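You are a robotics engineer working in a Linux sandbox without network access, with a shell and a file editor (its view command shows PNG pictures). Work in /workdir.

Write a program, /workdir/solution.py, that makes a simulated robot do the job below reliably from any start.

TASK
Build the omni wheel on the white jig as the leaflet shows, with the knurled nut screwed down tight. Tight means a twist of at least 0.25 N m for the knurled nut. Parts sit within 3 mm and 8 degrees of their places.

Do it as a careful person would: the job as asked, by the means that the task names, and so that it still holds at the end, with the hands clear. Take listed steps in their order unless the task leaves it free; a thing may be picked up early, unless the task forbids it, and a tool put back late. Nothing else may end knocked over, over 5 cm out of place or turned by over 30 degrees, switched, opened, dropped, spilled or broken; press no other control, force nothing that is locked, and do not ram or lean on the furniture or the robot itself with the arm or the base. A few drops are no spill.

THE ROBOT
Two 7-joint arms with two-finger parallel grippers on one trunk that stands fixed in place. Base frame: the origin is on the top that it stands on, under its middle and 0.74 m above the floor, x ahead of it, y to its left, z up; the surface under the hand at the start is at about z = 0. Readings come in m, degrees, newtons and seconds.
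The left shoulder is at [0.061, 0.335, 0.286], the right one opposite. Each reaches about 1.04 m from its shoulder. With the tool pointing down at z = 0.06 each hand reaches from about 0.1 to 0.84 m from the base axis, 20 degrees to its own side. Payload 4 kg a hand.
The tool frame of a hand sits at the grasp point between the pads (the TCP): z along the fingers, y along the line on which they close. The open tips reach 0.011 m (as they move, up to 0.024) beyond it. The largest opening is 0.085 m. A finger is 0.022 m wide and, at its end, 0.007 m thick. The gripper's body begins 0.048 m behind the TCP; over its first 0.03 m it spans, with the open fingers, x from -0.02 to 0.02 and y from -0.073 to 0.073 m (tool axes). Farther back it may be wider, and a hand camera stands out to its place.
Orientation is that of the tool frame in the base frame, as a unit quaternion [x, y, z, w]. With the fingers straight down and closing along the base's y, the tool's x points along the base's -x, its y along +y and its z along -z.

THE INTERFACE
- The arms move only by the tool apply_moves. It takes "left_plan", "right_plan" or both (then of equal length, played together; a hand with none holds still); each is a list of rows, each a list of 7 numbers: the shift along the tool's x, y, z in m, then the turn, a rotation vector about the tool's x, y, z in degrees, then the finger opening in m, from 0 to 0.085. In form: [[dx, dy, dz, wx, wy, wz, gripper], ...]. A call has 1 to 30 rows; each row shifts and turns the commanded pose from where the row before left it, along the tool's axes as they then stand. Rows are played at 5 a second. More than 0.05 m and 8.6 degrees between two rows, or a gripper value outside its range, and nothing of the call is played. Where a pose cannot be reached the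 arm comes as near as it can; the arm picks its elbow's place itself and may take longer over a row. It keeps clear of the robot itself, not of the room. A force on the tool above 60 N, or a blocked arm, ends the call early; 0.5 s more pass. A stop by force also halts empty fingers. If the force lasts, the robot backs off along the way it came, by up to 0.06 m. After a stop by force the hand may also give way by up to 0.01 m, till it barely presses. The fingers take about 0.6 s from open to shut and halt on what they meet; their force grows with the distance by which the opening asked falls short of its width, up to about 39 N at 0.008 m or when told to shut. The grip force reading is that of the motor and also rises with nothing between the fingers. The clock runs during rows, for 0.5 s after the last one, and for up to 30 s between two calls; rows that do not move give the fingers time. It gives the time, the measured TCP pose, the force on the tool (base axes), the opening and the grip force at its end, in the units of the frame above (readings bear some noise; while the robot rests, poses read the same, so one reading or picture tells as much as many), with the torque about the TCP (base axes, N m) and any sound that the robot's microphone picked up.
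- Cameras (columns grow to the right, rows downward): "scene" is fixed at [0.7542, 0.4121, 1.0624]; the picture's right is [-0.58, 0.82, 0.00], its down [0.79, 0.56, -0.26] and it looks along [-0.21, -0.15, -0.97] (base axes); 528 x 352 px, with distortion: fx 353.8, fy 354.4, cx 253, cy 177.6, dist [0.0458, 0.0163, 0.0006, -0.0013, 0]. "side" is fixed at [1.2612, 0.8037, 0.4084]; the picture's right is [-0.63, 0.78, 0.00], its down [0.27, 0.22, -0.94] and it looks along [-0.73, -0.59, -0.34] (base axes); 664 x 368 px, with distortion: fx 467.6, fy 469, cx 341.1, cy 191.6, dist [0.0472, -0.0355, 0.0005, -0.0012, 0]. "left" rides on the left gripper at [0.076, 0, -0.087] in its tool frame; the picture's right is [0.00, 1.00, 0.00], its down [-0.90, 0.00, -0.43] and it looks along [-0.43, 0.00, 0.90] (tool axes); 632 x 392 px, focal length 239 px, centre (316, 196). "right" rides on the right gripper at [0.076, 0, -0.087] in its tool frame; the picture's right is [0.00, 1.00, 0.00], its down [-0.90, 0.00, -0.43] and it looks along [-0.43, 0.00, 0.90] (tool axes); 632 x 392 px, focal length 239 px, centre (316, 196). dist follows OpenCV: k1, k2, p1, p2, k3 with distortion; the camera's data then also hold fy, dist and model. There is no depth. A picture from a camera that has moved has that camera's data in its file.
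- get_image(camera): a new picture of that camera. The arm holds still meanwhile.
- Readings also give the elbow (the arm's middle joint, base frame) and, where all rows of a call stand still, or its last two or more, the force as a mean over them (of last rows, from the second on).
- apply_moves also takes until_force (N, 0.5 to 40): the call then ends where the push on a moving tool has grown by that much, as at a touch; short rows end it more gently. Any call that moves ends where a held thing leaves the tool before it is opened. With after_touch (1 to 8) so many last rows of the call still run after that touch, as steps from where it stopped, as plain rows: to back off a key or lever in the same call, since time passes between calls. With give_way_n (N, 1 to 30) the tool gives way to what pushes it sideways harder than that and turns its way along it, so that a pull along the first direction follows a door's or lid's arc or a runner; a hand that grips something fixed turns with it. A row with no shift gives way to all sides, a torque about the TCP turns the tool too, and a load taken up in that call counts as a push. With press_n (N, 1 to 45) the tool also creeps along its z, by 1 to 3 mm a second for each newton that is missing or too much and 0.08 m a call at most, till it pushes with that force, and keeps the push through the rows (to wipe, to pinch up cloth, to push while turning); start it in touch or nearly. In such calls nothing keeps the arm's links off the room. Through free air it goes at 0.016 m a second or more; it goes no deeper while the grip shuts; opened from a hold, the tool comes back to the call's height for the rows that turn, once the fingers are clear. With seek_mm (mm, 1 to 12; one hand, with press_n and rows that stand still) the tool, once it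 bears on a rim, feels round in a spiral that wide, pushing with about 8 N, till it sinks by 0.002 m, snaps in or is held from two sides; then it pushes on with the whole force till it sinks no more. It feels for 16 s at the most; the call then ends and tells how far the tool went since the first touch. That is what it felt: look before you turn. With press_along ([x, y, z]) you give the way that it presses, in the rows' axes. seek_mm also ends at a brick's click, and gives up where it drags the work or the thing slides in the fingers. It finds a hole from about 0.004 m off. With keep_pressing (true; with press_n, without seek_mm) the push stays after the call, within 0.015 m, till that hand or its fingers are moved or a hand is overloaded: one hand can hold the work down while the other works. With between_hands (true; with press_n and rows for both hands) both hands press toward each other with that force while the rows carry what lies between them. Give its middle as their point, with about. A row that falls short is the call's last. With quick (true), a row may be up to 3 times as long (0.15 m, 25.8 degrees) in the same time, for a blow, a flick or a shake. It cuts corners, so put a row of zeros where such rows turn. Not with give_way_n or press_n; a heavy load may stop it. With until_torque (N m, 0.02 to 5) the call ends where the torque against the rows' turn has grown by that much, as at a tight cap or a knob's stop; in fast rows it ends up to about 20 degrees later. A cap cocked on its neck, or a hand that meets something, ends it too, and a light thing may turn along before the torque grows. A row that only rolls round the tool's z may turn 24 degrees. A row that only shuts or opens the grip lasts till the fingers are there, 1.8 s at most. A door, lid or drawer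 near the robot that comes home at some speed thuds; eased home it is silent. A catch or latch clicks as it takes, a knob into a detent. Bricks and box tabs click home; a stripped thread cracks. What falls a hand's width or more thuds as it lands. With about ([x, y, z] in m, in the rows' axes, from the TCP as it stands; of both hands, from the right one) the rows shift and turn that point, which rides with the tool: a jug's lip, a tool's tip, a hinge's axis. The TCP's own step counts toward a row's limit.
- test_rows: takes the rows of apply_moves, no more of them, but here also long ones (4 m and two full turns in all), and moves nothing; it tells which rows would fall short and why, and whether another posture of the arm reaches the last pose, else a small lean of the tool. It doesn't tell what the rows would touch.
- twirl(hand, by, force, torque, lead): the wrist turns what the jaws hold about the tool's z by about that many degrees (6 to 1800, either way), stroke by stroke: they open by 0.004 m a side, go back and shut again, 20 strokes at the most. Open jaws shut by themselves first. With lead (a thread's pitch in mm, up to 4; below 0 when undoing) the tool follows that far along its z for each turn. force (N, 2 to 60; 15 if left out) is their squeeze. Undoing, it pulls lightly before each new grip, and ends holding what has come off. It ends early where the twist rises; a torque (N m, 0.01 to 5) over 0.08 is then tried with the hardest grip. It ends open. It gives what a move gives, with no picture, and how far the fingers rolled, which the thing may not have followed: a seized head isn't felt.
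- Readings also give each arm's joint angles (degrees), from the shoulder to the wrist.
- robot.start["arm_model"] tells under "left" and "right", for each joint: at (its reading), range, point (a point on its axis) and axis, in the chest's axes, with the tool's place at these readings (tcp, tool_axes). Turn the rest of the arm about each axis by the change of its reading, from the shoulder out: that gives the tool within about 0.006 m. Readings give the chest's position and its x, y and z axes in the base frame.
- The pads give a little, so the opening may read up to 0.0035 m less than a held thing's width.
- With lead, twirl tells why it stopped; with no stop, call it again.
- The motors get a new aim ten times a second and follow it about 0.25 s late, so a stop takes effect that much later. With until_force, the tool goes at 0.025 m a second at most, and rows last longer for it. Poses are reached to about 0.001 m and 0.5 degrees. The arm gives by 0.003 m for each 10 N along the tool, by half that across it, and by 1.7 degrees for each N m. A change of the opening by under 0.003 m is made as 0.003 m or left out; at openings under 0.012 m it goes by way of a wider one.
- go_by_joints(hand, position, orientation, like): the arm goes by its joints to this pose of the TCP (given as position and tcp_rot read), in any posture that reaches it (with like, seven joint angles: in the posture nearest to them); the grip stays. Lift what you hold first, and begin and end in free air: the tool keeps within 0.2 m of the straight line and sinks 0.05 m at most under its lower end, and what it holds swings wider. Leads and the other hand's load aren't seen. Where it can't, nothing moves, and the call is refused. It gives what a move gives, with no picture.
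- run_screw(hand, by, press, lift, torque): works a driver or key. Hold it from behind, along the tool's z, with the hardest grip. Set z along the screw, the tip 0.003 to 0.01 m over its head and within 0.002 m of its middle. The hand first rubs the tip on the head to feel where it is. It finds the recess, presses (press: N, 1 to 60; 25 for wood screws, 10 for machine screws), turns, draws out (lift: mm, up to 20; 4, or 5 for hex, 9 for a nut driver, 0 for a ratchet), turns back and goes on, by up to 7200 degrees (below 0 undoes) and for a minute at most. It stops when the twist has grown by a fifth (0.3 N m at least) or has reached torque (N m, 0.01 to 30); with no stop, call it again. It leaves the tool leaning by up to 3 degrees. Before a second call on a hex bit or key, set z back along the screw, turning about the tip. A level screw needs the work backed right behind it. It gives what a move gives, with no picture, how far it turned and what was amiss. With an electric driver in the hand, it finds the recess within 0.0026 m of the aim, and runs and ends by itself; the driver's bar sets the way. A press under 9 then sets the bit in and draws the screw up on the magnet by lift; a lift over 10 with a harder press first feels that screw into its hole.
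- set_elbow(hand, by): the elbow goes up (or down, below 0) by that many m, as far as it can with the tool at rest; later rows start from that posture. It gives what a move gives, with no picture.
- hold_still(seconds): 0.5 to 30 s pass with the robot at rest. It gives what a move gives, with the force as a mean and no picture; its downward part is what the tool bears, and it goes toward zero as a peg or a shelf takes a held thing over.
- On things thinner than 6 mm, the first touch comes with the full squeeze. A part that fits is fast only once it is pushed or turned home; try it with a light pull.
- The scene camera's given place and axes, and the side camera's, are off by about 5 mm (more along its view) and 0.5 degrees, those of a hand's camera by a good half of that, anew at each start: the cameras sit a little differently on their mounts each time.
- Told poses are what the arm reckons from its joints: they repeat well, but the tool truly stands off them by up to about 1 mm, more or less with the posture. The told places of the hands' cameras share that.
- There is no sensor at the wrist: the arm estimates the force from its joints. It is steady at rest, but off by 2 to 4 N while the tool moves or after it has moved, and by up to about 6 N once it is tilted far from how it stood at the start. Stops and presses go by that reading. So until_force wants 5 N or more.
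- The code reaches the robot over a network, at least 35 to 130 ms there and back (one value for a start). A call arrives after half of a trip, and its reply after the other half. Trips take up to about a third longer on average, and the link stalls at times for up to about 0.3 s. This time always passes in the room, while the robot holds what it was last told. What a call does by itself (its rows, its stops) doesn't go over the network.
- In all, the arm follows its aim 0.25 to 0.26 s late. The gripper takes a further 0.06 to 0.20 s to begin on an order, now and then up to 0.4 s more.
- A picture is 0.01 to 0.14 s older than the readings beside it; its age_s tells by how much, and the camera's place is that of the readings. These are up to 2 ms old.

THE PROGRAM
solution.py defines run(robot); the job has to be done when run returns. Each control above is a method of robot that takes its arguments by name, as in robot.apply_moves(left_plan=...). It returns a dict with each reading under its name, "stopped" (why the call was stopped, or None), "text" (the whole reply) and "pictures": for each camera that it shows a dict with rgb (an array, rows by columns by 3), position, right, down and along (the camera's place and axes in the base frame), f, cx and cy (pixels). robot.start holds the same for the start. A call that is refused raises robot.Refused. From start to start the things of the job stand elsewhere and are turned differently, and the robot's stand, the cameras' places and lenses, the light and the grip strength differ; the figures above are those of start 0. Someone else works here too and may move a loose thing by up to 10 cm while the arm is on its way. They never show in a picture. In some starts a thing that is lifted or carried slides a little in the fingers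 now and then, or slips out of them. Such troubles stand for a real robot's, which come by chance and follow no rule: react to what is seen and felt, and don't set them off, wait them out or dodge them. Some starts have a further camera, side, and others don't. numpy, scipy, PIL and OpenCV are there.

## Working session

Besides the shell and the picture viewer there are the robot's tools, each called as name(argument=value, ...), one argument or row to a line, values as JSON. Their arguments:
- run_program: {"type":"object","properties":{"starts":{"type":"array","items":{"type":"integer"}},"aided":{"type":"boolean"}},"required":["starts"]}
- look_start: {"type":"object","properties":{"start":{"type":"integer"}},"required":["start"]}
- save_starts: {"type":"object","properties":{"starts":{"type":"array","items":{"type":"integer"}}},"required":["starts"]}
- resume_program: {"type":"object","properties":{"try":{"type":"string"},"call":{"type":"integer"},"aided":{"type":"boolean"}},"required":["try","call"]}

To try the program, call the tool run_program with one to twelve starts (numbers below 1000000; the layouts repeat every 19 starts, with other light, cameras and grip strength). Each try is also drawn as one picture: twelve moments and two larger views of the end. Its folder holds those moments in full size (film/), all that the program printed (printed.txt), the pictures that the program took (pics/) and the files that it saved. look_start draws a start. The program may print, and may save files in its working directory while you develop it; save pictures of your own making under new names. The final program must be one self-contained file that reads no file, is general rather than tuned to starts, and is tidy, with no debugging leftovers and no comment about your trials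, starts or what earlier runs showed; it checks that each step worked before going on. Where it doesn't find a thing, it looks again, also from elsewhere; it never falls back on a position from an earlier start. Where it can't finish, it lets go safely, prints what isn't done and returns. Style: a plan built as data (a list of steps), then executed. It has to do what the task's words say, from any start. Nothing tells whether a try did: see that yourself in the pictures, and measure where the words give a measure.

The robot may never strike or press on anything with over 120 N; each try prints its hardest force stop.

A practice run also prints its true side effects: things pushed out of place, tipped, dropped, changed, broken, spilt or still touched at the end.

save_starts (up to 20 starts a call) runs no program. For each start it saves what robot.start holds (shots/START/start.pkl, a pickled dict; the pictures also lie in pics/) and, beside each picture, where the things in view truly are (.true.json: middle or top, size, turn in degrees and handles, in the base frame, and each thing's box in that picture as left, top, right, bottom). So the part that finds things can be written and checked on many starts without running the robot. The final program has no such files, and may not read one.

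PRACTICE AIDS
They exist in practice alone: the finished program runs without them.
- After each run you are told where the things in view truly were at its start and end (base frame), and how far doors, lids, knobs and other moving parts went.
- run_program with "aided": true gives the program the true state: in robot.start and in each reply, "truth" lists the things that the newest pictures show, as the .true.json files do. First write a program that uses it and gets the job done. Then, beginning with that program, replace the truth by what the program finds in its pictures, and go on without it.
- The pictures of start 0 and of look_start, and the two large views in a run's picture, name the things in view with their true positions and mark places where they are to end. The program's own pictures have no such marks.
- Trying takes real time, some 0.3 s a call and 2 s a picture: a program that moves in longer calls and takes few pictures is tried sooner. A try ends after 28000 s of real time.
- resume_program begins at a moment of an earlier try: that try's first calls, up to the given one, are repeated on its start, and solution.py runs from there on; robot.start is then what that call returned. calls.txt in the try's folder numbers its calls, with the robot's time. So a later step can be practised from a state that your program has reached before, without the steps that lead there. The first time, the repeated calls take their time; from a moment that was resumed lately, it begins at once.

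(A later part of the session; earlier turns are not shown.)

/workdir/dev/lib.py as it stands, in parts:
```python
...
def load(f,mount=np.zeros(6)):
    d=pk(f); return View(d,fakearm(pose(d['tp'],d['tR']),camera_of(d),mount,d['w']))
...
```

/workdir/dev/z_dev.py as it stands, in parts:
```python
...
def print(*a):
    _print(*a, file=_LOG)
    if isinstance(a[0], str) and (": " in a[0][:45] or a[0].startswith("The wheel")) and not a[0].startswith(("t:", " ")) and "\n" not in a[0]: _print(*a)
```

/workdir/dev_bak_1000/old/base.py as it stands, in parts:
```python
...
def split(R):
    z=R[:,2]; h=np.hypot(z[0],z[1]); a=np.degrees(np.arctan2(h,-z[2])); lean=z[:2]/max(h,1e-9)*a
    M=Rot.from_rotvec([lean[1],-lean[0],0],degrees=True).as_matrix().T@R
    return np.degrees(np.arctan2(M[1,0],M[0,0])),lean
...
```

run_program(
  starts=[1001,1003,1004,1005,1006,1010,1011,1014,1020,1021,1029,1033],
  aided=false,
)

```text
start 1001: the program ran to its end; ended at 800 s after 436 calls; force stops 0; side effects: none; picture: runs/049_start1001/film.png
truly, at the start (base frame, m): hub plate middle [0.559, 0.294, 0.031], turned -67.0 degrees; middle plate middle [0.752, 0.318, 0.013], turned 147.0 degrees; cover plate middle [0.95, 0.169, 0.004], turned -29.0 degrees; thrust washer middle [0.542, 0.12, 0.004], turned 124.0 degrees; wheel roller middle [0.365, 0.259, 0.018], turned 180.0 degrees; wheel roller middle [0.312, 0.259, 0.018], turned 180.0 degrees; wheel roller middle [0.261, 0.259, 0.018], turned 180.0 degrees; wheel roller middle [0.208, 0.259, 0.018], turned 180.0 degrees; wheel roller middle [0.156, 0.259, 0.018], turned 180.0 degrees; wheel roller middle [0.365, 0.175, 0.018], turned 180.0 degrees; wheel roller middle [0.312, 0.175, 0.018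], turned 180.0 degrees; wheel roller middle [0.261, 0.175, 0.018], turned 180.0 degrees; wheel roller middle [0.208, 0.175, 0.018], turned 180.0 degrees; wheel roller middle [0.156, 0.175, 0.018], turned 180.0 degrees; knurled nut middle [0.788, -0.059, 0.007], turned 102.0 degrees; leaflet middle [0.494, -0.047, 0.133], turned -173.0 degrees
truly, at the end (base frame, m): hub plate middle [0.504, 0.203, 0.051], turned -38.0 degrees; middle plate middle [0.505, 0.202, 0.044], turned 178.0 degrees; cover plate middle [0.506, 0.201, 0.06], turned -38.0 degrees; thrust washer middle [0.505, 0.202, 0.068], turned 126.0 degrees; wheel roller middle [0.491, 0.251, 0.028], turned -74.0 degrees; wheel roller middle [0.488, 0.155, 0.028], turned -110.0 degrees; wheel roller middle [0.522, 0.249, 0.053], turned -110.0 degrees; wheel roller middle [0.463, 0.173, 0.053], turned 34.0 degrees; wheel roller middle [0.555, 0.2, 0.053], turned 178.0 degrees; wheel roller middle [0.546, 0.23, 0.028], turned -146.0 degrees; wheel roller middle [0.455, 0.203, 0.028], turned 178.0 degrees; wheel roller middle [0.544, 0.171, 0.028], turned 142.0 degrees; wheel roller middle [0.465, 0.232, 0.053], turned -37.0 degrees; wheel roller middle [0.519, 0.153, 0.053], turned -74.0 degrees; knurled nut middle [0.505, 0.202, 0.079], turned -160.0 degrees; leaflet middle [0.494, -0.047, 0.133], turned -173.0 degrees
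roller 4 in the middle plate: the roller isn't seen in the hand
The wheel is built and its nut is tight.

start 1003: the program ran to its end; ended at 716 s after 389 calls; force stops 0; side effects: none; picture: runs/049_start1003/film.png
truly, at the start (base frame, m): hub plate middle [0.508, 0.32, 0.031], turned -163.0 degrees; middle plate middle [0.762, 0.135, 0.013], turned 177.0 degrees; cover plate middle [0.753, 0.304, 0.004], turned 44.0 degrees; thrust washer middle [0.85, 0.02, 0.004], turned -128.0 degrees; wheel roller middle [0.365, 0.259, 0.018], turned 180.0 degrees; wheel roller middle [0.312, 0.259, 0.018], turned 180.0 degrees; wheel roller middle [0.261, 0.259, 0.018], turned 180.0 degrees; wheel roller middle [0.208, 0.259, 0.018], turned 180.0 degrees; wheel roller middle [0.156, 0.259, 0.018], turned 180.0 degrees; wheel roller middle [0.365, 0.175, 0.018], turned 180.0 degrees; wheel roller middle [0.312, 0.175, 0.018], turned 180.0 degrees; wheel roller middle [0.261, 0.175, 0.018], turned 180.0 degrees; wheel roller middle [0.208, 0.175, 0.018], turned 180.0 degrees; wheel roller middle [0.156, 0.175, 0.018], turned 180.0 degrees; knurled nut middle [0.443, 0.076, 0.007], turned -56.0 degrees; leaflet middle [0.551, -0.147, 0.133], turned -176.0 degrees
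truly, at the end (base frame, m): hub plate middle [0.507, 0.202, 0.051], turned -180.0 degrees; middle plate middle [0.505, 0.201, 0.044], turned -180.0 degrees; cover plate middle [0.506, 0.203, 0.06], turned 36.0 degrees; thrust washer middle [0.505, 0.202, 0.068], turned -125.0 degrees; wheel roller middle [0.489, 0.25, 0.028], turned -72.0 degrees; wheel roller middle [0.489, 0.154, 0.028], turned -108.0 degrees; wheel roller middle [0.52, 0.249, 0.053], turned -108.0 degrees; wheel roller middle [0.465, 0.172, 0.053], turned 36.0 degrees; wheel roller middle [0.555, 0.202, 0.053], turned -180.0 degrees; wheel roller middle [0.546, 0.231, 0.028], turned -143.0 degrees; wheel roller middle [0.455, 0.201, 0.028], turned -180.0 degrees; wheel roller middle [0.545, 0.172, 0.028], turned 144.0 degrees; wheel roller middle [0.464, 0.231, 0.053], turned -36.0 degrees; wheel roller middle [0.521, 0.154, 0.053], turned -72.0 degrees; knurled nut middle [0.505, 0.202, 0.079], turned 52.0 degrees; leaflet middle [0.551, -0.147, 0.133], turned -176.0 degrees
The wheel is built and its nut is tight.

start 1004: the program ran to its end; ended at 721 s after 409 calls; force stops 0; side effects: none; picture: runs/049_start1004/film.png
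truly, at the start (base frame, m): hub plate middle [0.539, 0.308, 0.031], turned -127.0 degrees; middle plate middle [0.548, 0.103, 0.013], turned 9.0 degrees; cover plate middle [0.863, 0.312, 0.004], turned 5.0 degrees; thrust washer middle [0.702, 0.255, 0.004], turned -6.0 degrees; wheel roller middle [0.365, 0.259, 0.018], turned 180.0 degrees; wheel roller middle [0.312, 0.259, 0.018], turned 180.0 degrees; wheel roller middle [0.261, 0.259, 0.018], turned 180.0 degrees; wheel roller middle [0.208, 0.259, 0.018], turned 180.0 degrees; wheel roller middle [0.156, 0.259, 0.018], turned 180.0 degrees; wheel roller middle [0.365, 0.175, 0.018], turned 180.0 degrees; wheel roller middle [0.312, 0.175, 0.018], turned 180.0 degrees; wheel roller middle [0.261, 0.175, 0.018], turned 180.0 degrees; wheel roller middle [0.208, 0.175, 0.018], turned 180.0 degrees; wheel roller middle [0.156, 0.175, 0.018], turned 180.0 degrees; knurled nut middle [0.854, 0.11, 0.007], turned -127.0 degrees; leaflet middle [0.499, -0.145, 0.133], turned -169.0 degrees
truly, at the end (base frame, m): hub plate middle [0.505, 0.204, 0.051], turned -108.0 degrees; middle plate middle [0.505, 0.202, 0.044], turned 36.0 degrees; cover plate middle [0.506, 0.201, 0.06], turned -36.0 degrees; thrust washer middle [0.505, 0.202, 0.068], turned -1.0 degrees; wheel roller middle [0.489, 0.25, 0.028], turned -72.0 degrees; wheel roller middle [0.489, 0.154, 0.028], turned -108.0 degrees; wheel roller middle [0.52, 0.249, 0.053], turned -108.0 degrees; wheel roller middle [0.464, 0.172, 0.053], turned 36.0 degrees; wheel roller middle [0.555, 0.202, 0.053], turned -179.0 degrees; wheel roller middle [0.546, 0.232, 0.028], turned -144.0 degrees; wheel roller middle [0.454, 0.202, 0.028], turned 180.0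 degrees; wheel roller middle [0.545, 0.172, 0.028], turned 144.0 degrees; wheel roller middle [0.465, 0.231, 0.053], turned -36.0 degrees; wheel roller middle [0.521, 0.154, 0.053], turned -72.0 degrees; knurled nut middle [0.505, 0.202, 0.079], turned -18.0 degrees; leaflet middle [0.499, -0.145, 0.133], turned -169.0 degrees
The wheel is built and its nut is tight.

start 1005: the program ran to its end; ended at 757 s after 434 calls; force stops 0; side effects: none; picture: runs/049_start1005/film.png
truly, at the start (base frame, m): hub plate middle [0.51, 0.078, 0.031], turned 167.0 degrees; middle plate middle [0.701, 0.094, 0.013], turned 0.0 degrees; cover plate middle [0.88, 0.328, 0.004], turned 98.0 degrees; thrust washer middle [0.798, 0.213, 0.004], turned 120.0 degrees; wheel roller middle [0.365, 0.259, 0.018], turned 180.0 degrees; wheel roller middle [0.312, 0.259, 0.018], turned 180.0 degrees; wheel roller middle [0.261, 0.259, 0.018], turned 180.0 degrees; wheel roller middle [0.208, 0.259, 0.018], turned 180.0 degrees; wheel roller middle [0.156, 0.259, 0.018], turned 180.0 degrees; wheel roller middle [0.365, 0.175, 0.018], turned 180.0 degrees; wheel roller middle [0.312, 0.175, 0.018], turned 180.0 degrees; wheel roller middle [0.261, 0.175, 0.018], turned 180.0 degrees; wheel roller middle [0.208, 0.175, 0.018], turned 180.0 degrees; wheel roller middle [0.156, 0.175, 0.018], turned 180.0 degrees; knurled nut middle [0.637, 0.199, 0.007], turned -42.0 degrees; leaflet middle [0.478, -0.129, 0.133], turned -177.0 degrees
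truly, at the end (base frame, m): hub plate middle [0.507, 0.202, 0.051], turned 177.0 degrees; middle plate middle [0.505, 0.202, 0.044], turned 32.0 degrees; cover plate middle [0.505, 0.204, 0.06], turned 105.0 degrees; thrust washer middle [0.506, 0.202, 0.068], turned 123.0 degrees; wheel roller middle [0.492, 0.25, 0.028], turned -75.0 degrees; wheel roller middle [0.487, 0.155, 0.028], turned -111.0 degrees; wheel roller middle [0.523, 0.248, 0.053], turned -111.0 degrees; wheel roller middle [0.463, 0.174, 0.053], turned 32.0 degrees; wheel roller middle [0.555, 0.199, 0.053], turned 176.0 degrees; wheel roller middle [0.548, 0.229, 0.028], turned -147.0 degrees; wheel roller middle [0.455, 0.204, 0.028], turned 177.0 degrees; wheel roller middle [0.545, 0.17, 0.028], turned 141.0 degrees; wheel roller middle [0.467, 0.234, 0.053], turned -40.0 degrees; wheel roller middle [0.518, 0.153, 0.053], turned -75.0 degrees; knurled nut middle [0.505, 0.202, 0.079], turned 86.0 degrees; leaflet middle [0.478, -0.129, 0.133], turned -177.0 degrees
hub plate on the jig: the part slipped out of the fingers
washer on the stud: the part slipped out of the fingers
The wheel is built and its nut is tight.

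start 1006: the program ran to its end; ended at 779 s after 425 calls; force stops 0; side effects: none; picture: runs/049_start1006/film.png
truly, at the start (base frame, m): hub plate middle [0.657, 0.302, 0.031], turned 22.0 degrees; middle plate middle [0.527, 0.084, 0.013], turned 46.0 degrees; cover plate middle [0.805, 0.108, 0.004], turned -80.0 degrees; thrust washer middle [0.992, 0.121, 0.004], turned 18.0 degrees; wheel roller middle [0.365, 0.259, 0.018], turned 180.0 degrees; wheel roller middle [0.312, 0.259, 0.018], turned 180.0 degrees; wheel roller middle [0.261, 0.259, 0.018], turned 180.0 degrees; wheel roller middle [0.208, 0.259, 0.018], turned 180.0 degrees; wheel roller middle [0.156, 0.259, 0.018], turned 180.0 degrees; wheel roller middle [0.365, 0.175, 0.018], turned 180.0 degrees; wheel roller middle [0.312, 0.175, 0.018], turned 180.0 degrees; wheel roller middle [0.261, 0.175, 0.018], turned 180.0 degrees; wheel roller middle [0.208, 0.175, 0.018], turned 180.0 degrees; wheel roller middle [0.156, 0.175, 0.018], turned 180.0 degrees; knurled nut middle [0.964, 0.247, 0.007], turned 32.0 degrees; leaflet middle [0.436, -0.158, 0.133], turned -178.0 degrees
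truly, at the end (base frame, m): hub plate middle [0.503, 0.201, 0.051], turned 37.0 degrees; middle plate middle [0.505, 0.202, 0.044], turned 109.0 degrees; cover plate middle [0.504, 0.2, 0.06], turned -107.0 degrees; thrust washer middle [0.505, 0.202, 0.068], turned 24.0 degrees; wheel roller middle [0.489, 0.25, 0.028], turned -71.0 degrees; wheel roller middle [0.49, 0.154, 0.028], turned -107.0 degrees; wheel roller middle [0.52, 0.251, 0.053], turned -107.0 degrees; wheel roller middle [0.465, 0.172, 0.053], turned 37.0 degrees; wheel roller middle [0.555, 0.203, 0.053], turned -179.0 degrees; wheel roller middle [0.546, 0.232, 0.028], turned -143.0 degrees; wheel roller middle [0.455, 0.201, 0.028], turned -179.0 degrees; wheel roller middle [0.546, 0.173, 0.028], turned 145.0 degrees; wheel roller middle [0.464, 0.231, 0.053], turned -35.0 degrees; wheel roller middle [0.521, 0.155, 0.053], turned -71.0 degrees; knurled nut middle [0.505, 0.202, 0.079], turned 122.0 degrees; leaflet middle [0.436, -0.158, 0.133], turned -178.0 degrees
The wheel is built and its nut is tight.

start 1010: the program ran to its end; ended at 732 s after 408 calls; force stops 0; side effects: none; picture: runs/049_start1010/film.png
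truly, at the start (base frame, m): hub plate middle [0.237, -0.143, 0.031], turned 112.0 degrees; middle plate middle [0.488, -0.077, 0.013], turned -155.0 degrees; cover plate middle [0.252, -0.309, 0.004], turned -82.0 degrees; thrust washer middle [0.461, -0.293, 0.004], turned 56.0 degrees; wheel roller middle [0.636, -0.259, 0.018], turned 0.0 degrees; wheel roller middle [0.689, -0.259, 0.018], turned 0.0 degrees; wheel roller middle [0.74, -0.259, 0.018], turned 0.0 degrees; wheel roller middle [0.793, -0.259, 0.018], turned 0.0 degrees; wheel roller middle [0.845, -0.259, 0.018], turned 0.0 degrees; wheel roller middle [0.636, -0.175, 0.018], turned 0.0 degrees; wheel roller middle [0.689, -0.175, 0.018], turned 0.0 degrees; wheel roller middle [0.74, -0.175, 0.018], turned 0.0 degrees; wheel roller middle [0.793, -0.175, 0.018], turned 0.0 degrees; wheel roller middle [0.845, -0.175, 0.018], turned 0.0 degrees; knurled nut middle [0.077, -0.169, 0.007], turned -2.0 degrees; leaflet middle [0.514, 0.158, 0.133], turned -1.0 degrees
truly, at the end (base frame, m): hub plate middle [0.497, -0.203, 0.051], turned 145.0 degrees; middle plate middle [0.495, -0.202, 0.044], turned -143.0 degrees; cover plate middle [0.496, -0.203, 0.06], turned -71.0 degrees; thrust washer middle [0.495, -0.202, 0.068], turned 59.0 degrees; wheel roller middle [0.509, -0.154, 0.028], turned -107.0 degrees; wheel roller middle [0.455, -0.232, 0.028], turned -143.0 degrees; wheel roller middle [0.535, -0.171, 0.053], turned 37.0 degrees; wheel roller middle [0.445, -0.203, 0.053], turned 1.0 degrees; wheel roller middle [0.537, -0.23, 0.053], turned 146.0 degrees; wheel roller middle [0.545, -0.2, 0.028], turned 1.0 degrees; wheel roller middle [0.454, -0.173, 0.028], turned 145.0 degrees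; wheel roller middle [0.512, -0.249, 0.028], turned 109.0 degrees; wheel roller middle [0.479, -0.154, 0.053], turned -71.0 degrees; wheel roller middle [0.481, -0.25, 0.053], turned -107.0 degrees; knurled nut middle [0.495, -0.202, 0.079], turned 89.0 degrees; leaflet middle [0.514, 0.158, 0.133], turned -1.0 degrees
The wheel is built and its nut is tight.

start 1011: the program ran to its end; ended at 532 s after 241 calls; force stops 0; side effects: none; picture: runs/049_start1011/film.png
truly, at the start (base frame, m): hub plate middle [0.503, 0.341, 0.031], turned 59.0 degrees; middle plate middle [0.725, 0.113, 0.013], turned 28.0 degrees; cover plate middle [0.915, 0.222, 0.004], turned -118.0 degrees; thrust washer middle [0.576, 0.137, 0.004], turned 31.0 degrees; wheel roller middle [0.365, 0.259, 0.018], turned 180.0 degrees; wheel roller middle [0.312, 0.259, 0.018], turned 180.0 degrees; wheel roller middle [0.261, 0.259, 0.018], turned 180.0 degrees; wheel roller middle [0.208, 0.259, 0.018], turned 180.0 degrees; wheel roller middle [0.156, 0.259, 0.018], turned 180.0 degrees; wheel roller middle [0.365, 0.175, 0.018], turned 180.0 degrees; wheel roller middle [0.312, 0.175, 0.018], turned 180.0 degrees; wheel roller middle [0.261, 0.175, 0.018], turned 180.0 degrees; wheel roller middle [0.208, 0.175, 0.018], turned 180.0 degrees; wheel roller middle [0.156, 0.175, 0.018], turned 180.0 degrees; knurled nut middle [0.649, 0.298, 0.007], turned 40.0 degrees; leaflet middle [0.547, -0.131, 0.133], turned -170.0 degrees
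truly, at the end (base frame, m): hub plate middle [0.494, 0.234, 0.052], turned 43.0 degrees; middle plate middle [0.725, 0.113, 0.013], turned 28.0 degrees; cover plate middle [0.915, 0.222, 0.004], turned -118.0 degrees; thrust washer middle [0.576, 0.137, 0.004], turned 31.0 degrees; wheel roller middle [0.365, 0.259, 0.018], turned 180.0 degrees; wheel roller middle [0.312, 0.259, 0.018], turned 180.0 degrees; wheel roller middle [0.261, 0.259, 0.018], turned 180.0 degrees; wheel roller middle [0.208, 0.259, 0.018], turned 180.0 degrees; wheel roller middle [0.156, 0.259, 0.018], turned 180.0 degrees; wheel roller middle [0.365, 0.175, 0.018], turned 180.0 degrees; wheel roller middle [0.312, 0.175, 0.018], turned 180.0 degrees; wheel roller middle [0.261, 0.175, 0.018], turned 180.0 degrees; wheel roller middle [0.208, 0.175, 0.018], turned 180.0 degrees; wheel roller middle [0.156, 0.175, 0.018], turned 180.0 degrees; knurled nut middle [0.649, 0.298, 0.007], turned 40.0 degrees; leaflet middle [0.547, -0.131, 0.133], turned -170.0 degrees
hub plate on the jig: the hub isn't where it was
hub plate on the jig: the part slipped out of the fingers
hub plate on the jig: no hub is found that can be taken
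hub plate on the jig: no hub is found that can be taken
hub plate on the jig: no hub is found that can be taken
hub plate on the jig: no hub is found that can be taken
hub plate on the jig: no hub is found that can be taken
hub plate on the jig: no hub is found that can be taken
Not done: hub plate on the jig; roller 1 in the hub plate; roller 2 in the hub plate; roller 3 in the hub plate; roller 4 in the hub plate; roller 5 in the hub plate; middle plate on the hub; roller 1 in the middle plate; roller 2 in the middle plate; roller 3 in the middle plate; roller 4 in the middle plate; roller 5 in the middle plate; cover plate on the middle plate; washer on the stud; nut started on the stud; nut screwed down tight.

start 1014: the program ran to its end; ended at 742 s after 409 calls; force stops 0; side effects: none; picture: runs/049_start1014/film.png
truly, at the start (base frame, m): hub plate middle [0.413, -0.312, 0.031], turned -61.0 degrees; middle plate middle [0.416, -0.117, 0.013], turned 86.0 degrees; cover plate middle [0.006, -0.162, 0.004], turned -140.0 degrees; thrust washer middle [0.215, -0.333, 0.004], turned -114.0 degrees; wheel roller middle [0.636, -0.259, 0.018], turned 0.0 degrees; wheel roller middle [0.688, -0.259, 0.018], turned 0.0 degrees; wheel roller middle [0.74, -0.259, 0.018], turned 0.0 degrees; wheel roller middle [0.792, -0.259, 0.018], turned 0.0 degrees; wheel roller middle [0.844, -0.259, 0.018], turned 0.0 degrees; wheel roller middle [0.636, -0.175, 0.018], turned 0.0 degrees; wheel roller middle [0.688, -0.175, 0.018], turned 0.0 degrees; wheel roller middle [0.74, -0.175, 0.018], turned 0.0 degrees; wheel roller middle [0.792, -0.175, 0.018], turned 0.0 degrees; wheel roller middle [0.844, -0.175, 0.018], turned 0.0 degrees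; knurled nut middle [0.16, -0.074, 0.007], turned -54.0 degrees; leaflet middle [0.463, 0.094, 0.133], turned -2.0 degrees
truly, at the end (base frame, m): hub plate middle [0.494, -0.2, 0.051], turned -71.0 degrees; middle plate middle [0.495, -0.202, 0.044], turned 73.0 degrees; cover plate middle [0.493, -0.201, 0.06], turned 145.0 degrees; thrust washer middle [0.495, -0.202, 0.068], turned -116.0 degrees; wheel roller middle [0.51, -0.154, 0.028], turned -108.0 degrees; wheel roller middle [0.455, -0.232, 0.028], turned -143.0 degrees; wheel roller middle [0.535, -0.172, 0.053], turned 37.0 degrees; wheel roller middle [0.445, -0.203, 0.053], turned 1.0 degrees; wheel roller middle [0.536, -0.231, 0.053], turned 145.0 degrees; wheel roller middle [0.545, -0.201, 0.028], turned 1.0 degrees; wheel roller middle [0.454, -0.173, 0.028], turned 145.0 degrees; wheel roller middle [0.511, -0.25, 0.028], turned 109.0 degrees; wheel roller middle [0.479, -0.155, 0.053], turned 109.0 degrees; wheel roller middle [0.48, -0.25, 0.053], turned -108.0 degrees; knurled nut middle [0.495, -0.202, 0.079], turned 74.0 degrees; leaflet middle [0.463, 0.094, 0.133], turned -2.0 degrees
The wheel is built and its nut is tight.

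start 1020: the program ran to its end; ended at 710 s after 391 calls; force stops 0; side effects: none; picture: runs/049_start1020/film.png
truly, at the start (base frame, m): hub plate middle [0.559, 0.294, 0.031], turned -67.0 degrees; middle plate middle [0.752, 0.318, 0.013], turned 147.0 degrees; cover plate middle [0.95, 0.169, 0.004], turned -29.0 degrees; thrust washer middle [0.542, 0.12, 0.004], turned 124.0 degrees; wheel roller middle [0.365, 0.259, 0.018], turned 180.0 degrees; wheel roller middle [0.312, 0.259, 0.018], turned 180.0 degrees; wheel roller middle [0.261, 0.259, 0.018], turned 180.0 degrees; wheel roller middle [0.208, 0.259, 0.018], turned 180.0 degrees; wheel roller middle [0.156, 0.259, 0.018], turned 180.0 degrees; wheel roller middle [0.365, 0.175, 0.018], turned 180.0 degrees; wheel roller middle [0.312, 0.175, 0.018], turned 180.0 degrees; wheel roller middle [0.261, 0.175, 0.018], turned 180.0 degrees; wheel roller middle [0.208, 0.175, 0.018], turned 180.0 degrees; wheel roller middle [0.156, 0.175, 0.018], turned 180.0 degrees; knurled nut middle [0.788, -0.059, 0.007], turned 102.0 degrees; leaflet middle [0.494, -0.047, 0.133], turned -173.0 degrees
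truly, at the end (base frame, m): hub plate middle [0.504, 0.203, 0.051], turned -39.0 degrees; middle plate middle [0.505, 0.202, 0.044], turned 177.0 degrees; cover plate middle [0.506, 0.201, 0.06], turned -39.0 degrees; thrust washer middle [0.505, 0.202, 0.068], turned 126.0 degrees; wheel roller middle [0.492, 0.25, 0.028], turned -75.0 degrees; wheel roller middle [0.487, 0.155, 0.028], turned -111.0 degrees; wheel roller middle [0.523, 0.249, 0.053], turned -111.0 degrees; wheel roller middle [0.463, 0.174, 0.053], turned 34.0 degrees; wheel roller middle [0.555, 0.2, 0.053], turned 177.0 degrees; wheel roller middle [0.547, 0.23, 0.028], turned -147.0 degrees; wheel roller middle [0.455, 0.204, 0.028], turned 177.0 degrees; wheel roller middle [0.545, 0.17, 0.028], turned 142.0 degrees; wheel roller middle [0.466, 0.233, 0.053], turned -39.0 degrees; wheel roller middle [0.518, 0.154, 0.053], turned -75.0 degrees; knurled nut middle [0.505, 0.202, 0.079], turned -131.0 degrees; leaflet middle [0.494, -0.047, 0.133], turned -173.0 degrees
The wheel is built and its nut is tight.

start 1021: the program ran to its end; ended at 776 s after 425 calls; force stops 0; side effects: none; picture: runs/049_start1021/film.png
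truly, at the start (base frame, m): hub plate middle [0.583, 0.274, 0.031], turned -127.0 degrees; middle plate middle [0.73, 0.038, 0.013], turned -6.0 degrees; cover plate middle [0.788, 0.257, 0.004], turned 63.0 degrees; thrust washer middle [0.951, 0.2, 0.004], turned -111.0 degrees; wheel roller middle [0.365, 0.259, 0.018], turned 180.0 degrees; wheel roller middle [0.312, 0.259, 0.018], turned 180.0 degrees; wheel roller middle [0.261, 0.259, 0.018], turned 180.0 degrees; wheel roller middle [0.208, 0.259, 0.018], turned 180.0 degrees; wheel roller middle [0.156, 0.259, 0.018], turned 180.0 degrees; wheel roller middle [0.365, 0.175, 0.018], turned 180.0 degrees; wheel roller middle [0.312, 0.175, 0.018], turned 180.0 degrees; wheel roller middle [0.261, 0.175, 0.018], turned 180.0 degrees; wheel roller middle [0.208, 0.175, 0.018], turned 180.0 degrees; wheel roller middle [0.156, 0.175, 0.018], turned 180.0 degrees; knurled nut middle [1.01, 0.292, 0.007], turned -164.0 degrees; leaflet middle [0.397, -0.102, 0.133], turned 165.0 degrees
truly, at the end (base frame, m): hub plate middle [0.506, 0.204, 0.051], turned -109.0 degrees; middle plate middle [0.505, 0.202, 0.044], turned -36.0 degrees; cover plate middle [0.506, 0.203, 0.06], turned 36.0 degrees; thrust washer middle [0.505, 0.202, 0.068], turned -123.0 degrees; wheel roller middle [0.49, 0.25, 0.028], turned -73.0 degrees; wheel roller middle [0.489, 0.154, 0.028], turned -108.0 degrees; wheel roller middle [0.521, 0.249, 0.053], turned -108.0 degrees; wheel roller middle [0.464, 0.172, 0.053], turned 36.0 degrees; wheel roller middle [0.555, 0.201, 0.053], turned 180.0 degrees; wheel roller middle [0.546, 0.231, 0.028], turned -145.0 degrees; wheel roller middle [0.455, 0.203, 0.028], turned 179.0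 degrees; wheel roller middle [0.545, 0.172, 0.028], turned 143.0 degrees; wheel roller middle [0.465, 0.231, 0.053], turned -36.0 degrees; wheel roller middle [0.52, 0.154, 0.053], turned -72.0 degrees; knurled nut middle [0.505, 0.202, 0.079], turned -52.0 degrees; leaflet middle [0.397, -0.102, 0.133], turned 165.0 degrees
The wheel is built and its nut is tight.

start 1029: the program ran to its end; ended at 804 s after 433 calls; force stops 0; side effects: none; picture: runs/049_start1029/film.png
truly, at the start (base frame, m): hub plate middle [0.237, -0.143, 0.031], turned 112.0 degrees; middle plate middle [0.488, -0.077, 0.013], turned -155.0 degrees; cover plate middle [0.252, -0.309, 0.004], turned -82.0 degrees; thrust washer middle [0.461, -0.293, 0.004], turned 56.0 degrees; wheel roller middle [0.636, -0.259, 0.018], turned 0.0 degrees; wheel roller middle [0.689, -0.259, 0.018], turned 0.0 degrees; wheel roller middle [0.74, -0.259, 0.018], turned 0.0 degrees; wheel roller middle [0.793, -0.259, 0.018], turned 0.0 degrees; wheel roller middle [0.845, -0.259, 0.018], turned 0.0 degrees; wheel roller middle [0.636, -0.175, 0.018], turned 0.0 degrees; wheel roller middle [0.689, -0.175, 0.018], turned 0.0 degrees; wheel roller middle [0.74, -0.175, 0.018], turned 0.0 degrees; wheel roller middle [0.793, -0.175, 0.018], turned 0.0 degrees; wheel roller middle [0.845, -0.175, 0.018], turned 0.0 degrees; knurled nut middle [0.077, -0.169, 0.007], turned -2.0 degrees; leaflet middle [0.514, 0.158, 0.133], turned -1.0 degrees
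truly, at the end (base frame, m): hub plate middle [0.497, -0.203, 0.051], turned 141.0 degrees; middle plate middle [0.495, -0.202, 0.044], turned -147.0 degrees; cover plate middle [0.496, -0.204, 0.06], turned -75.0 degrees; thrust washer middle [0.496, -0.202, 0.068], turned 54.0 degrees; wheel roller middle [0.513, -0.155, 0.028], turned -110.0 degrees; wheel roller middle [0.453, -0.229, 0.028], turned -147.0 degrees; wheel roller middle [0.538, -0.175, 0.053], turned 33.0 degrees; wheel roller middle [0.445, -0.199, 0.053], turned -3.0 degrees; wheel roller middle [0.534, -0.234, 0.053], turned 141.0 degrees; wheel roller middle [0.545, -0.204, 0.028], turned -3.0 degrees; wheel roller middle [0.456, -0.171, 0.028], turned 141.0 degrees; wheel roller middle [0.508, -0.25, 0.028], turned 106.0 degrees; wheel roller middle [0.482, -0.153, 0.053], turned -75.0 degrees; wheel roller middle [0.477, -0.249, 0.053], turned -112.0 degrees; knurled nut middle [0.495, -0.202, 0.079], turned 79.0 degrees; leaflet middle [0.514, 0.158, 0.133], turned -1.0 degrees
nut started on the stud: the part slipped out of the fingers
The wheel is built and its nut is tight.

start 1033: the program ran to its end; ended at 778 s after 437 calls; force stops 0; side effects: none; picture: runs/049_start1033/film.png
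truly, at the start (base frame, m): hub plate middle [0.413, -0.312, 0.031], turned -61.0 degrees; middle plate middle [0.416, -0.117, 0.013], turned 86.0 degrees; cover plate middle [0.006, -0.162, 0.004], turned -140.0 degrees; thrust washer middle [0.215, -0.333, 0.004], turned -114.0 degrees; wheel roller middle [0.636, -0.259, 0.018], turned 0.0 degrees; wheel roller middle [0.689, -0.259, 0.018], turned 0.0 degrees; wheel roller middle [0.74, -0.259, 0.018], turned 0.0 degrees; wheel roller middle [0.793, -0.259, 0.018], turned 0.0 degrees; wheel roller middle [0.845, -0.259, 0.018], turned 0.0 degrees; wheel roller middle [0.636, -0.175, 0.018], turned 0.0 degrees; wheel roller middle [0.689, -0.175, 0.018], turned 0.0 degrees; wheel roller middle [0.74, -0.175, 0.018], turned 0.0 degrees; wheel roller middle [0.793, -0.175, 0.018], turned 0.0 degrees; wheel roller middle [0.845, -0.175, 0.018], turned 0.0 degrees; knurled nut middle [0.16, -0.074, 0.007], turned -54.0 degrees; leaflet middle [0.463, 0.094, 0.133], turned -2.0 degrees
truly, at the end (base frame, m): hub plate middle [0.494, -0.2, 0.051], turned -71.0 degrees; middle plate middle [0.495, -0.202, 0.044], turned 72.0 degrees; cover plate middle [0.493, -0.201, 0.06], turned 144.0 degrees; thrust washer middle [0.496, -0.202, 0.068], turned -114.0 degrees; wheel roller middle [0.51, -0.154, 0.028], turned 73.0 degrees; wheel roller middle [0.455, -0.232, 0.028], turned -143.0 degrees; wheel roller middle [0.536, -0.172, 0.053], turned 36.0 degrees; wheel roller middle [0.445, -0.202, 0.053], turned 0.0 degrees; wheel roller middle [0.536, -0.232, 0.053], turned 145.0 degrees; wheel roller middle [0.546, -0.202, 0.028], turned 1.0 degrees; wheel roller middle [0.454, -0.173, 0.028], turned 145.0 degrees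; wheel roller middle [0.511, -0.249, 0.028], turned 109.0 degrees; wheel roller middle [0.479, -0.154, 0.053], turned -72.0 degrees; wheel roller middle [0.48, -0.25, 0.053], turned -108.0 degrees; knurled nut middle [0.495, -0.202, 0.079], turned 73.0 degrees; leaflet middle [0.463, 0.094, 0.133], turned -2.0 degrees
hub plate on the jig: the hub isn't where it was
nut started on the stud: the nut isn't where it was
The wheel is built and its nut is tight.
```

```bash
cd /workdir; awk '$2<200' runs/049_start1011/calls.txt | tr '\n' ';'; cat > /tmp/pm.py <<'EOF'
import cv2, numpy as np, glob, json, sys
d=sys.argv[1]; ns=list(map(int,sys.argv[2:])); ims=[]
calls=[int(l.split()[0]) for l in open(f'/workdir/runs/{d}/calls.txt') if 'get_image' in l]
pics=sorted(p for p in glob.glob(f'/workdir/runs/{d}/pics/*.png') if '000_' not in p)
print(len(calls),len(pics))
for n in ns:
    p=pics[calls.index(n)]; print(n,p, json.load(open(p[:-3]+'json')).get('position'))
    im=cv2.imread(p); cv2.putText(im,f'{d} {n}',(5,20),0,0.6,(0,255,255),2); ims.append(im)
while len(ims)%3: ims.append(np.zeros_like(ims[0]))
cv2.imwrite('/tmp/m.png',np.vstack([np.hstack(ims[i:i+3]) for i in range(0,len(ims),3)]))
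EOF
```

```text
1 2.6 s apply_moves;2 3.5 s apply_moves;3 6.9 s apply_moves;4 7.0 s get_image;5 9.0 s apply_moves;6 9.0 s get_image;7 10.9 s apply_moves;8 10.9 s get_image;9 18.2 s apply_moves;10 18.2 s get_image;11 19.9 s apply_moves;12 19.9 s get_image;13 22.3 s apply_moves;14 22.4 s get_image;15 25.8 s apply_moves;16 25.9 s get_image;17 27.3 s apply_moves;18 27.3 s get_image;19 30.7 s apply_moves;20 30.8 s get_image;21 37.5 s apply_moves;22 39.1 s apply_moves;23 39.2 s get_image;24 40.9 s apply_moves;25 41.9 s apply_moves;26 47.9 s apply_moves;27 49.9 s apply_moves;28 49.9 s get_image;29 51.9 s apply_moves;30 52.0 s get_image;31 54.0 s apply_moves;32 54.1 s get_image;33 60.4 s apply_moves;34 62.8 s apply_moves;35 62.9 s get_image;36 64.1 s apply_moves;37 65.3 s apply_moves;38 66.2 s apply_moves;39 67.4 s apply_moves;40 68.8 s apply_moves;41 70.0 s apply_moves;42 72.1 s apply_moves;43 73.3 s apply_moves;44 74.7 s apply_moves;45 75.6 s apply_moves;46 77.4 s apply_moves;47 79.4 s apply_moves;48 79.5 s get_image;49 81.5 s apply_moves;50 81.6 s get_image;51 83.4 s apply_moves;52 83.5 s get_image;53 89.4 s apply_moves;54 89.5 s get_image;55 91.7 s apply_moves;56 91.8 s get_image;57 101.5 s apply_moves;58 101.6 s get_image;59 104.0 s apply_moves;60 104.0 s get_image;61 107.5 s apply_moves;62 107.5 s get_image;63 116.8 s get_image;64 119.8 s apply_moves;65 119.8 s get_image;66 123.2 s apply_moves;67 123.3 s get_image;68 129.3 s apply_moves;69 129.3 s get_image;70 132.9 s apply_moves;71 133.0 s get_image;72 136.7 s apply_moves;73 136.8 s get_image;74 142.9 s apply_moves;75 142.9 s get_image;76 145.0 s apply_moves;77 146.0 s apply_moves;78 152.2 s apply_moves;79 154.3 s go_by_joints;80 156.3 s apply_moves;81 156.3 s get_image;82 158.4 s apply_moves;83 158.5 s get_image;84 160.3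 s apply_moves;85 160.4 s get_image;86 166.7 s apply_moves;87 166.7 s get_image;88 169.0 s apply_moves;89 169.0 s get_image;90 179.3 s apply_moves;91 179.4 s get_image;92 181.8 s apply_moves;93 181.9 s get_image;94 185.1 s apply_moves;95 185.2 s get_image;96 195.4 s get_image;97 198.4 s apply_moves;98 198.4 s get_image;
```

View /workdir/runs/049_start1011/film.png

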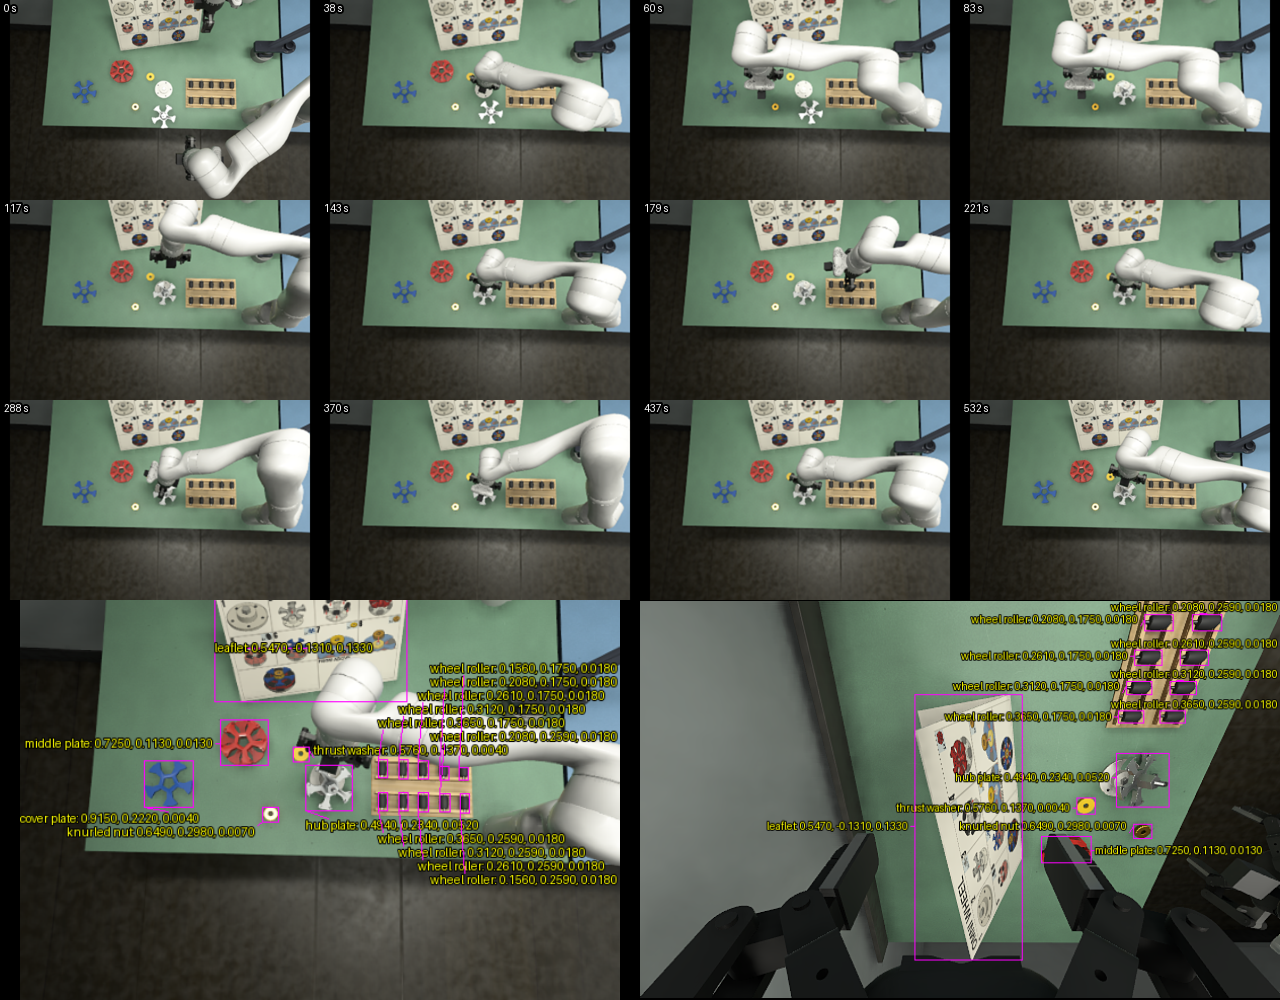

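```bash
cd /workdir; python3 /tmp/pm.py 049_start1011 50 56 65 67 69 71; cat > solution.py <<'EOF'
def run(robot):
    r = robot.get_image(camera="left")
    print([x for x in r["truth"] if "hub" in x["name"]])
EOF
```

```text
104 104
50 /workdir/runs/049_start1011/pics/060_left.png [0.4707, 0.3263, 0.3965]
56 /workdir/runs/049_start1011/pics/068_left.png [0.3498, 0.1467, 0.3964]
65 /workdir/runs/049_start1011/pics/080_left.png [0.5802, 0.1811, 0.2061]
67 /workdir/runs/049_start1011/pics/083_left.png [0.5273, 0.2757, 0.2065]
69 /workdir/runs/049_start1011/pics/085_left.png [0.4838, 0.1288, 0.2058]
71 /workdir/runs/049_start1011/pics/088_left.png [0.5796, 0.1802, 0.2059]
```

View /tmp/m.png

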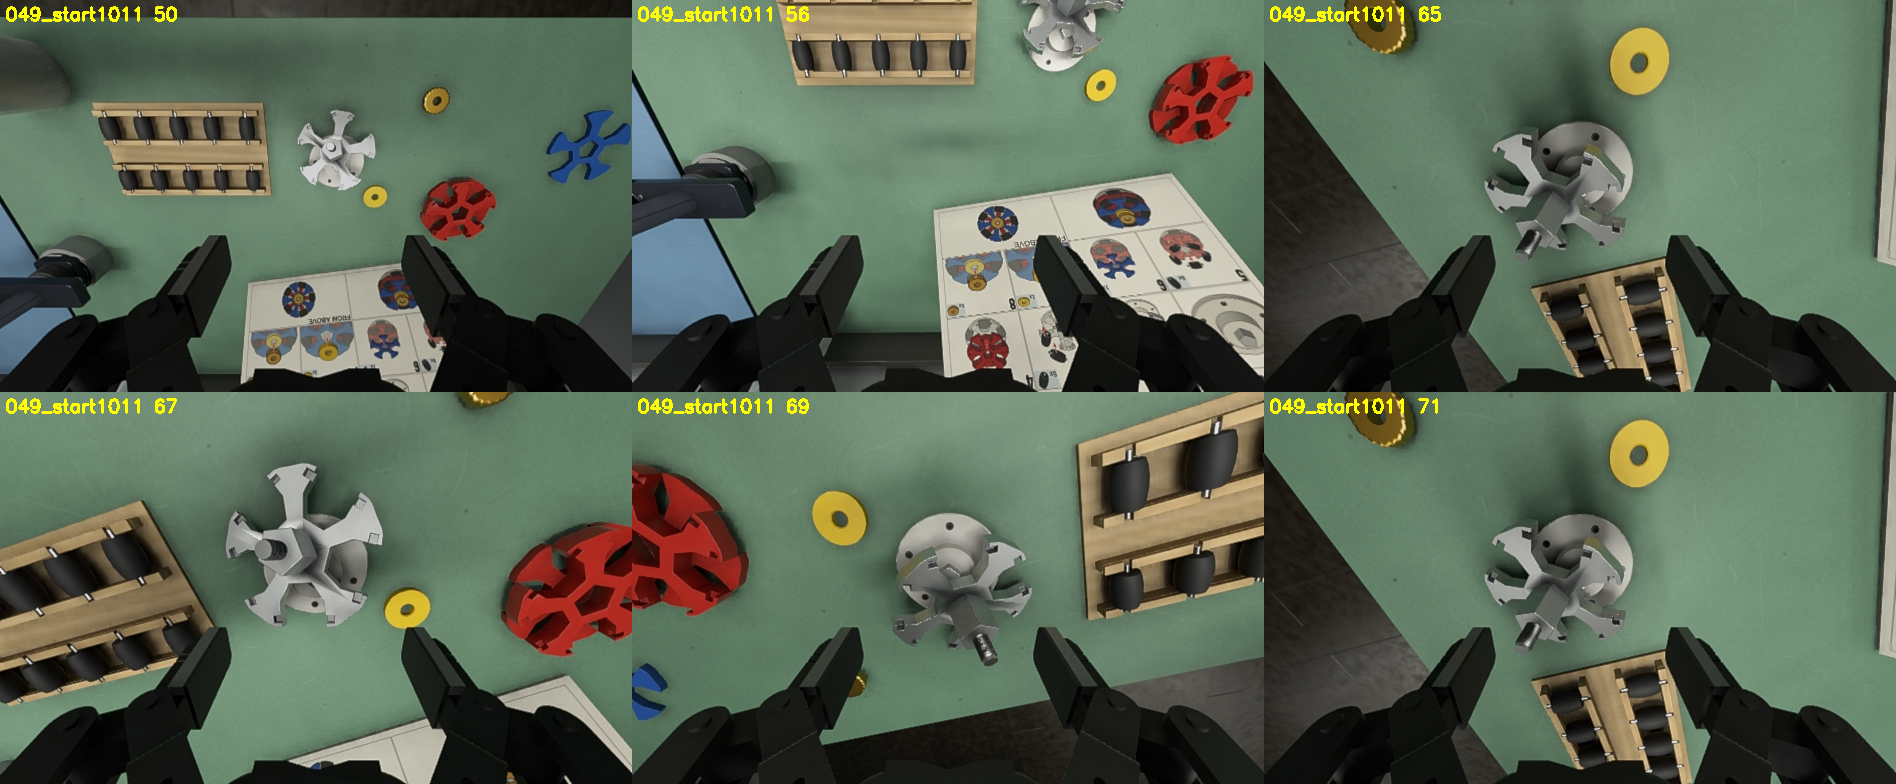

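resume_program(
  try="049_start1011",
  call=49,
  aided=true,
)

```text
start 1011: the program ran to its end; ended at 82 s after 1 calls; force stops 0; side effects: none; picture: runs/050_start1011/film.png
truly, at the start (base frame, m): hub plate middle [0.503, 0.341, 0.031], turned 59.0 degrees; middle plate middle [0.725, 0.113, 0.013], turned 28.0 degrees; cover plate middle [0.915, 0.222, 0.004], turned -118.0 degrees; thrust washer middle [0.576, 0.137, 0.004], turned 31.0 degrees; wheel roller middle [0.365, 0.259, 0.018], turned 180.0 degrees; wheel roller middle [0.312, 0.259, 0.018], turned 180.0 degrees; wheel roller middle [0.261, 0.259, 0.018], turned 180.0 degrees; wheel roller middle [0.208, 0.259, 0.018], turned 180.0 degrees; wheel roller middle [0.156, 0.259, 0.018], turned 180.0 degrees; wheel roller middle [0.365, 0.175, 0.018], turned 180.0 degrees; wheel roller middle [0.312, 0.175, 0.018], turned 180.0 degrees; wheel roller middle [0.261, 0.175, 0.018], turned 180.0 degrees; wheel roller middle [0.208, 0.175, 0.018], turned 180.0 degrees; wheel roller middle [0.156, 0.175, 0.018], turned 180.0 degrees; knurled nut middle [0.649, 0.298, 0.007], turned 40.0 degrees; leaflet middle [0.547, -0.131, 0.133], turned -170.0 degrees
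truly, at the end (base frame, m): hub plate middle [0.494, 0.234, 0.052], turned 43.0 degrees; middle plate middle [0.725, 0.113, 0.013], turned 28.0 degrees; cover plate middle [0.915, 0.222, 0.004], turned -118.0 degrees; thrust washer middle [0.576, 0.137, 0.004], turned 31.0 degrees; wheel roller middle [0.365, 0.259, 0.018], turned 180.0 degrees; wheel roller middle [0.312, 0.259, 0.018], turned 180.0 degrees; wheel roller middle [0.261, 0.259, 0.018], turned 180.0 degrees; wheel roller middle [0.208, 0.259, 0.018], turned 180.0 degrees; wheel roller middle [0.156, 0.259, 0.018], turned 180.0 degrees; wheel roller middle [0.365, 0.175, 0.018], turned 180.0 degrees; wheel roller middle [0.312, 0.175, 0.018], turned 180.0 degrees; wheel roller middle [0.261, 0.175, 0.018], turned 180.0 degrees; wheel roller middle [0.208, 0.175, 0.018], turned 180.0 degrees; wheel roller middle [0.156, 0.175, 0.018], turned 180.0 degrees; knurled nut middle [0.649, 0.298, 0.007], turned 40.0 degrees; leaflet middle [0.547, -0.131, 0.133], turned -170.0 degrees
[{'name': 'hub plate', 'centre': [0.494, 0.234, 0.052], 'size': [0.118, 0.122, 0.062], 'yaw': 43.0, 'tilt': 24, 'foot_top_z': [-0.008, 0.112]}]
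```

```bash
cd /workdir; cp final_040.py solution.py; grep get_image runs/049_start1001/calls.txt | awk '$2>280 && $2<400 {printf "%s@%s ", $1,$2}'; echo; cat dev/z_drop.py; cat dev/lib.py
```

```text
206@291.1 215@301.4 217@304.3 225@318.9 229@324.8 239@338.7 241@340.9 243@343.1 246@351.1 254@361.3 263@371.3 265@375.1 273@389.2 282@399.5 

# ---- dev only: lets parts fall on purpose, to try the recovery
_travel, _carry_out = Job.travel, Job.carry_out
def _drop(self, why):
    arm = self.arm; self._mode -= 1
    _LOG.write(f"INJECT {why} {self.held.kind} at {(arm.tool @ self.in_hand)[:3,3].round(3)} tilt {tilt_of(arm.tool):.0f}\n")
    self.robot.apply_moves(**{arm.hand + "_plan": [[0, 0, 0, 0, 0, 0, min(arm.width + 0.012, WIDE)]] * 3})
    arm.play([np.zeros(6)] * 2, arm.aim)
def travel(self, goal, opening=None):
    if self.held and self._mode and length((self.arm.aim[:3, 3] - self.room.jig.place)[:2]) > 0.1:
        arm = self.arm
        goals = self.room.route(arm, goal, hand_solid(arm.width, (self.held.shape, self.in_hand)), self.held)
        way = [t for t in arm.way(goals, 0.02) if length((t[:3, 3] - self.room.jig.place)[:2]) > 0.12]
        if way:
            arm.move(way[min(len(way) - 1, int(self._rng.integers(0, 3)))]); _drop(self, "early")
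    return _travel(self, goal, opening)
def carry_out(self, step):
    if not hasattr(self, "_rng"): self._rng = np.random.default_rng(int(self.robot.start["pictures"]["scene"]["rgb"].sum()))
    self._mode = int(self._rng.choice([0, 1, 2], p=[0.9, 0.1, 0] if step.kind == "roller" else [0, 0.75, 0.25]))
    return _carry_out(self, step)
Job.travel, Job.carry_out = travel, carry_out
import pickle,glob,sys,time,json
from PIL import Image,ImageDraw
import os
_src=''.join(open('/workdir/dev/'+f).read() for f in sorted(os.listdir('/workdir/dev')) if f[0] in 'abcde' and f.endswith('.py') and ('_' in f[:3]))
exec(compile(_src,'sol','exec'))
np.set_printoptions(suppress=True,linewidth=200)
def pk(f):
    d=pickle.load(open(f,'rb')); return list(d['pictures'].values())[0] if 'pictures' in d else d
import types
def fakearm(tool,told,mount,w): return types.SimpleNamespace(tool=tool,camera=inverse(tool)@told,mount=mount,width=w)
def load(f,mount=np.zeros(6)):
    d=pk(f); return View(d,fakearm(pose(d['tp'],d['tR']),camera_of(d),mount,d['w']))
def mont(ims,out,cols=3,labels=None):
    w,h=ims[0].size; W=Image.new('RGB',(w*cols,h*((len(ims)+cols-1)//cols)))
    for k,im in enumerate(ims):
        im=im.copy()
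        if labels: ImageDraw.Draw(im).text((3,3),str(labels[k]),fill=(255,255,0))
        W.paste(im,((k%cols)*w,(k//cols)*h))
    W.save(out)
def draw(view,fits,half=110,size=480,ctr=None,mask=True):
    fits=fits if isinstance(fits,list) else [fits]
    c=view.project(carry(fits[0].pose,fits[0].shape.middle)) if ctr is None else np.array(ctr,float)
    s=size/2/half; M=np.array([[s,0,size/2-s*c[0]],[0,s,size/2-s*c[1]]])
    im=cv2.warpAffine(view.rgb,M,(size,size),flags=cv2.INTER_CUBIC).clip(0,255).astype(np.uint8)
    if mask:
        m=cv2.warpAffine(view.clear,M,(size,size)); im[(m==0)]=(im[m==0]*0.7+[0,0,50]).astype(np.uint8)
    for f in fits:
        e=Edges(view,f.shape,f.pose,f.axes,f.spread,f.others)
        if not len(e.pixels): continue
        e.search(4); w=(e.strength*np.exp(-0.5*(e.found/0.8)**2)).max(1)
        for p,ww in zip(e.pixels@M[:,:2].T+M[:,2],w):
            cv2.circle(im,tuple(np.round(p*16).astype(int)),14,(0,255,255) if ww>0.35 else (255,0,255),-1,cv2.LINE_AA,4)
    return Image.fromarray(im)
def desc(f):
    T=f.pose; return f"{(T[:3,3]*1000).round(2)} yaw {yaw_of(T):.2f} tilt {T[2,:2].round(3)*57.3} q {f.quality:.2f} n {f.count}"
def lv(run,n,mount=None):
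    d=pickle.load(open(glob.glob(f'/workdir/runs/{rn(run)}/v{n:03d}.pkl')[0],'rb')); t=d['told']
    if mount is None:
        M=inverse(t)@d['camera']; mount=np.r_[M[:3,3],turn_of(M[:3,:3])]
    return View(dict(rgb=d['rgb'],position=t[:3,3],right=t[:3,0],down=t[:3,1],along=t[:3,2],f=d['focal'][0],cx=d['centre'][0]+.5,cy=d['centre'][1]+.5),fakearm(d['tool'],t,mount,d['opening']))
def lf(run,n,what,kind):
    k,guess,p,spread,axes,others=pickle.load(open(glob.glob(f'/workdir/runs/{rn(run)}/v{n:03d}_{what}_{kind}.fit')[0],'rb'))
    class F: pass
    f=F(); f.shape=SHAPES[k]; f.guess=guess; f.pose=p; f.spread=spread; f.axes=axes; f.others=[(SHAPES[a],b) for a,b in others]; f.sp=spread/[MM,MM,MM,1,1,1]
    return f
def bright(v,g=0.55):
    v.rgb=255*(v.rgb/255)**g; return v
def rn(run): return run if isinstance(run,str) else '%03d_*'%run
```

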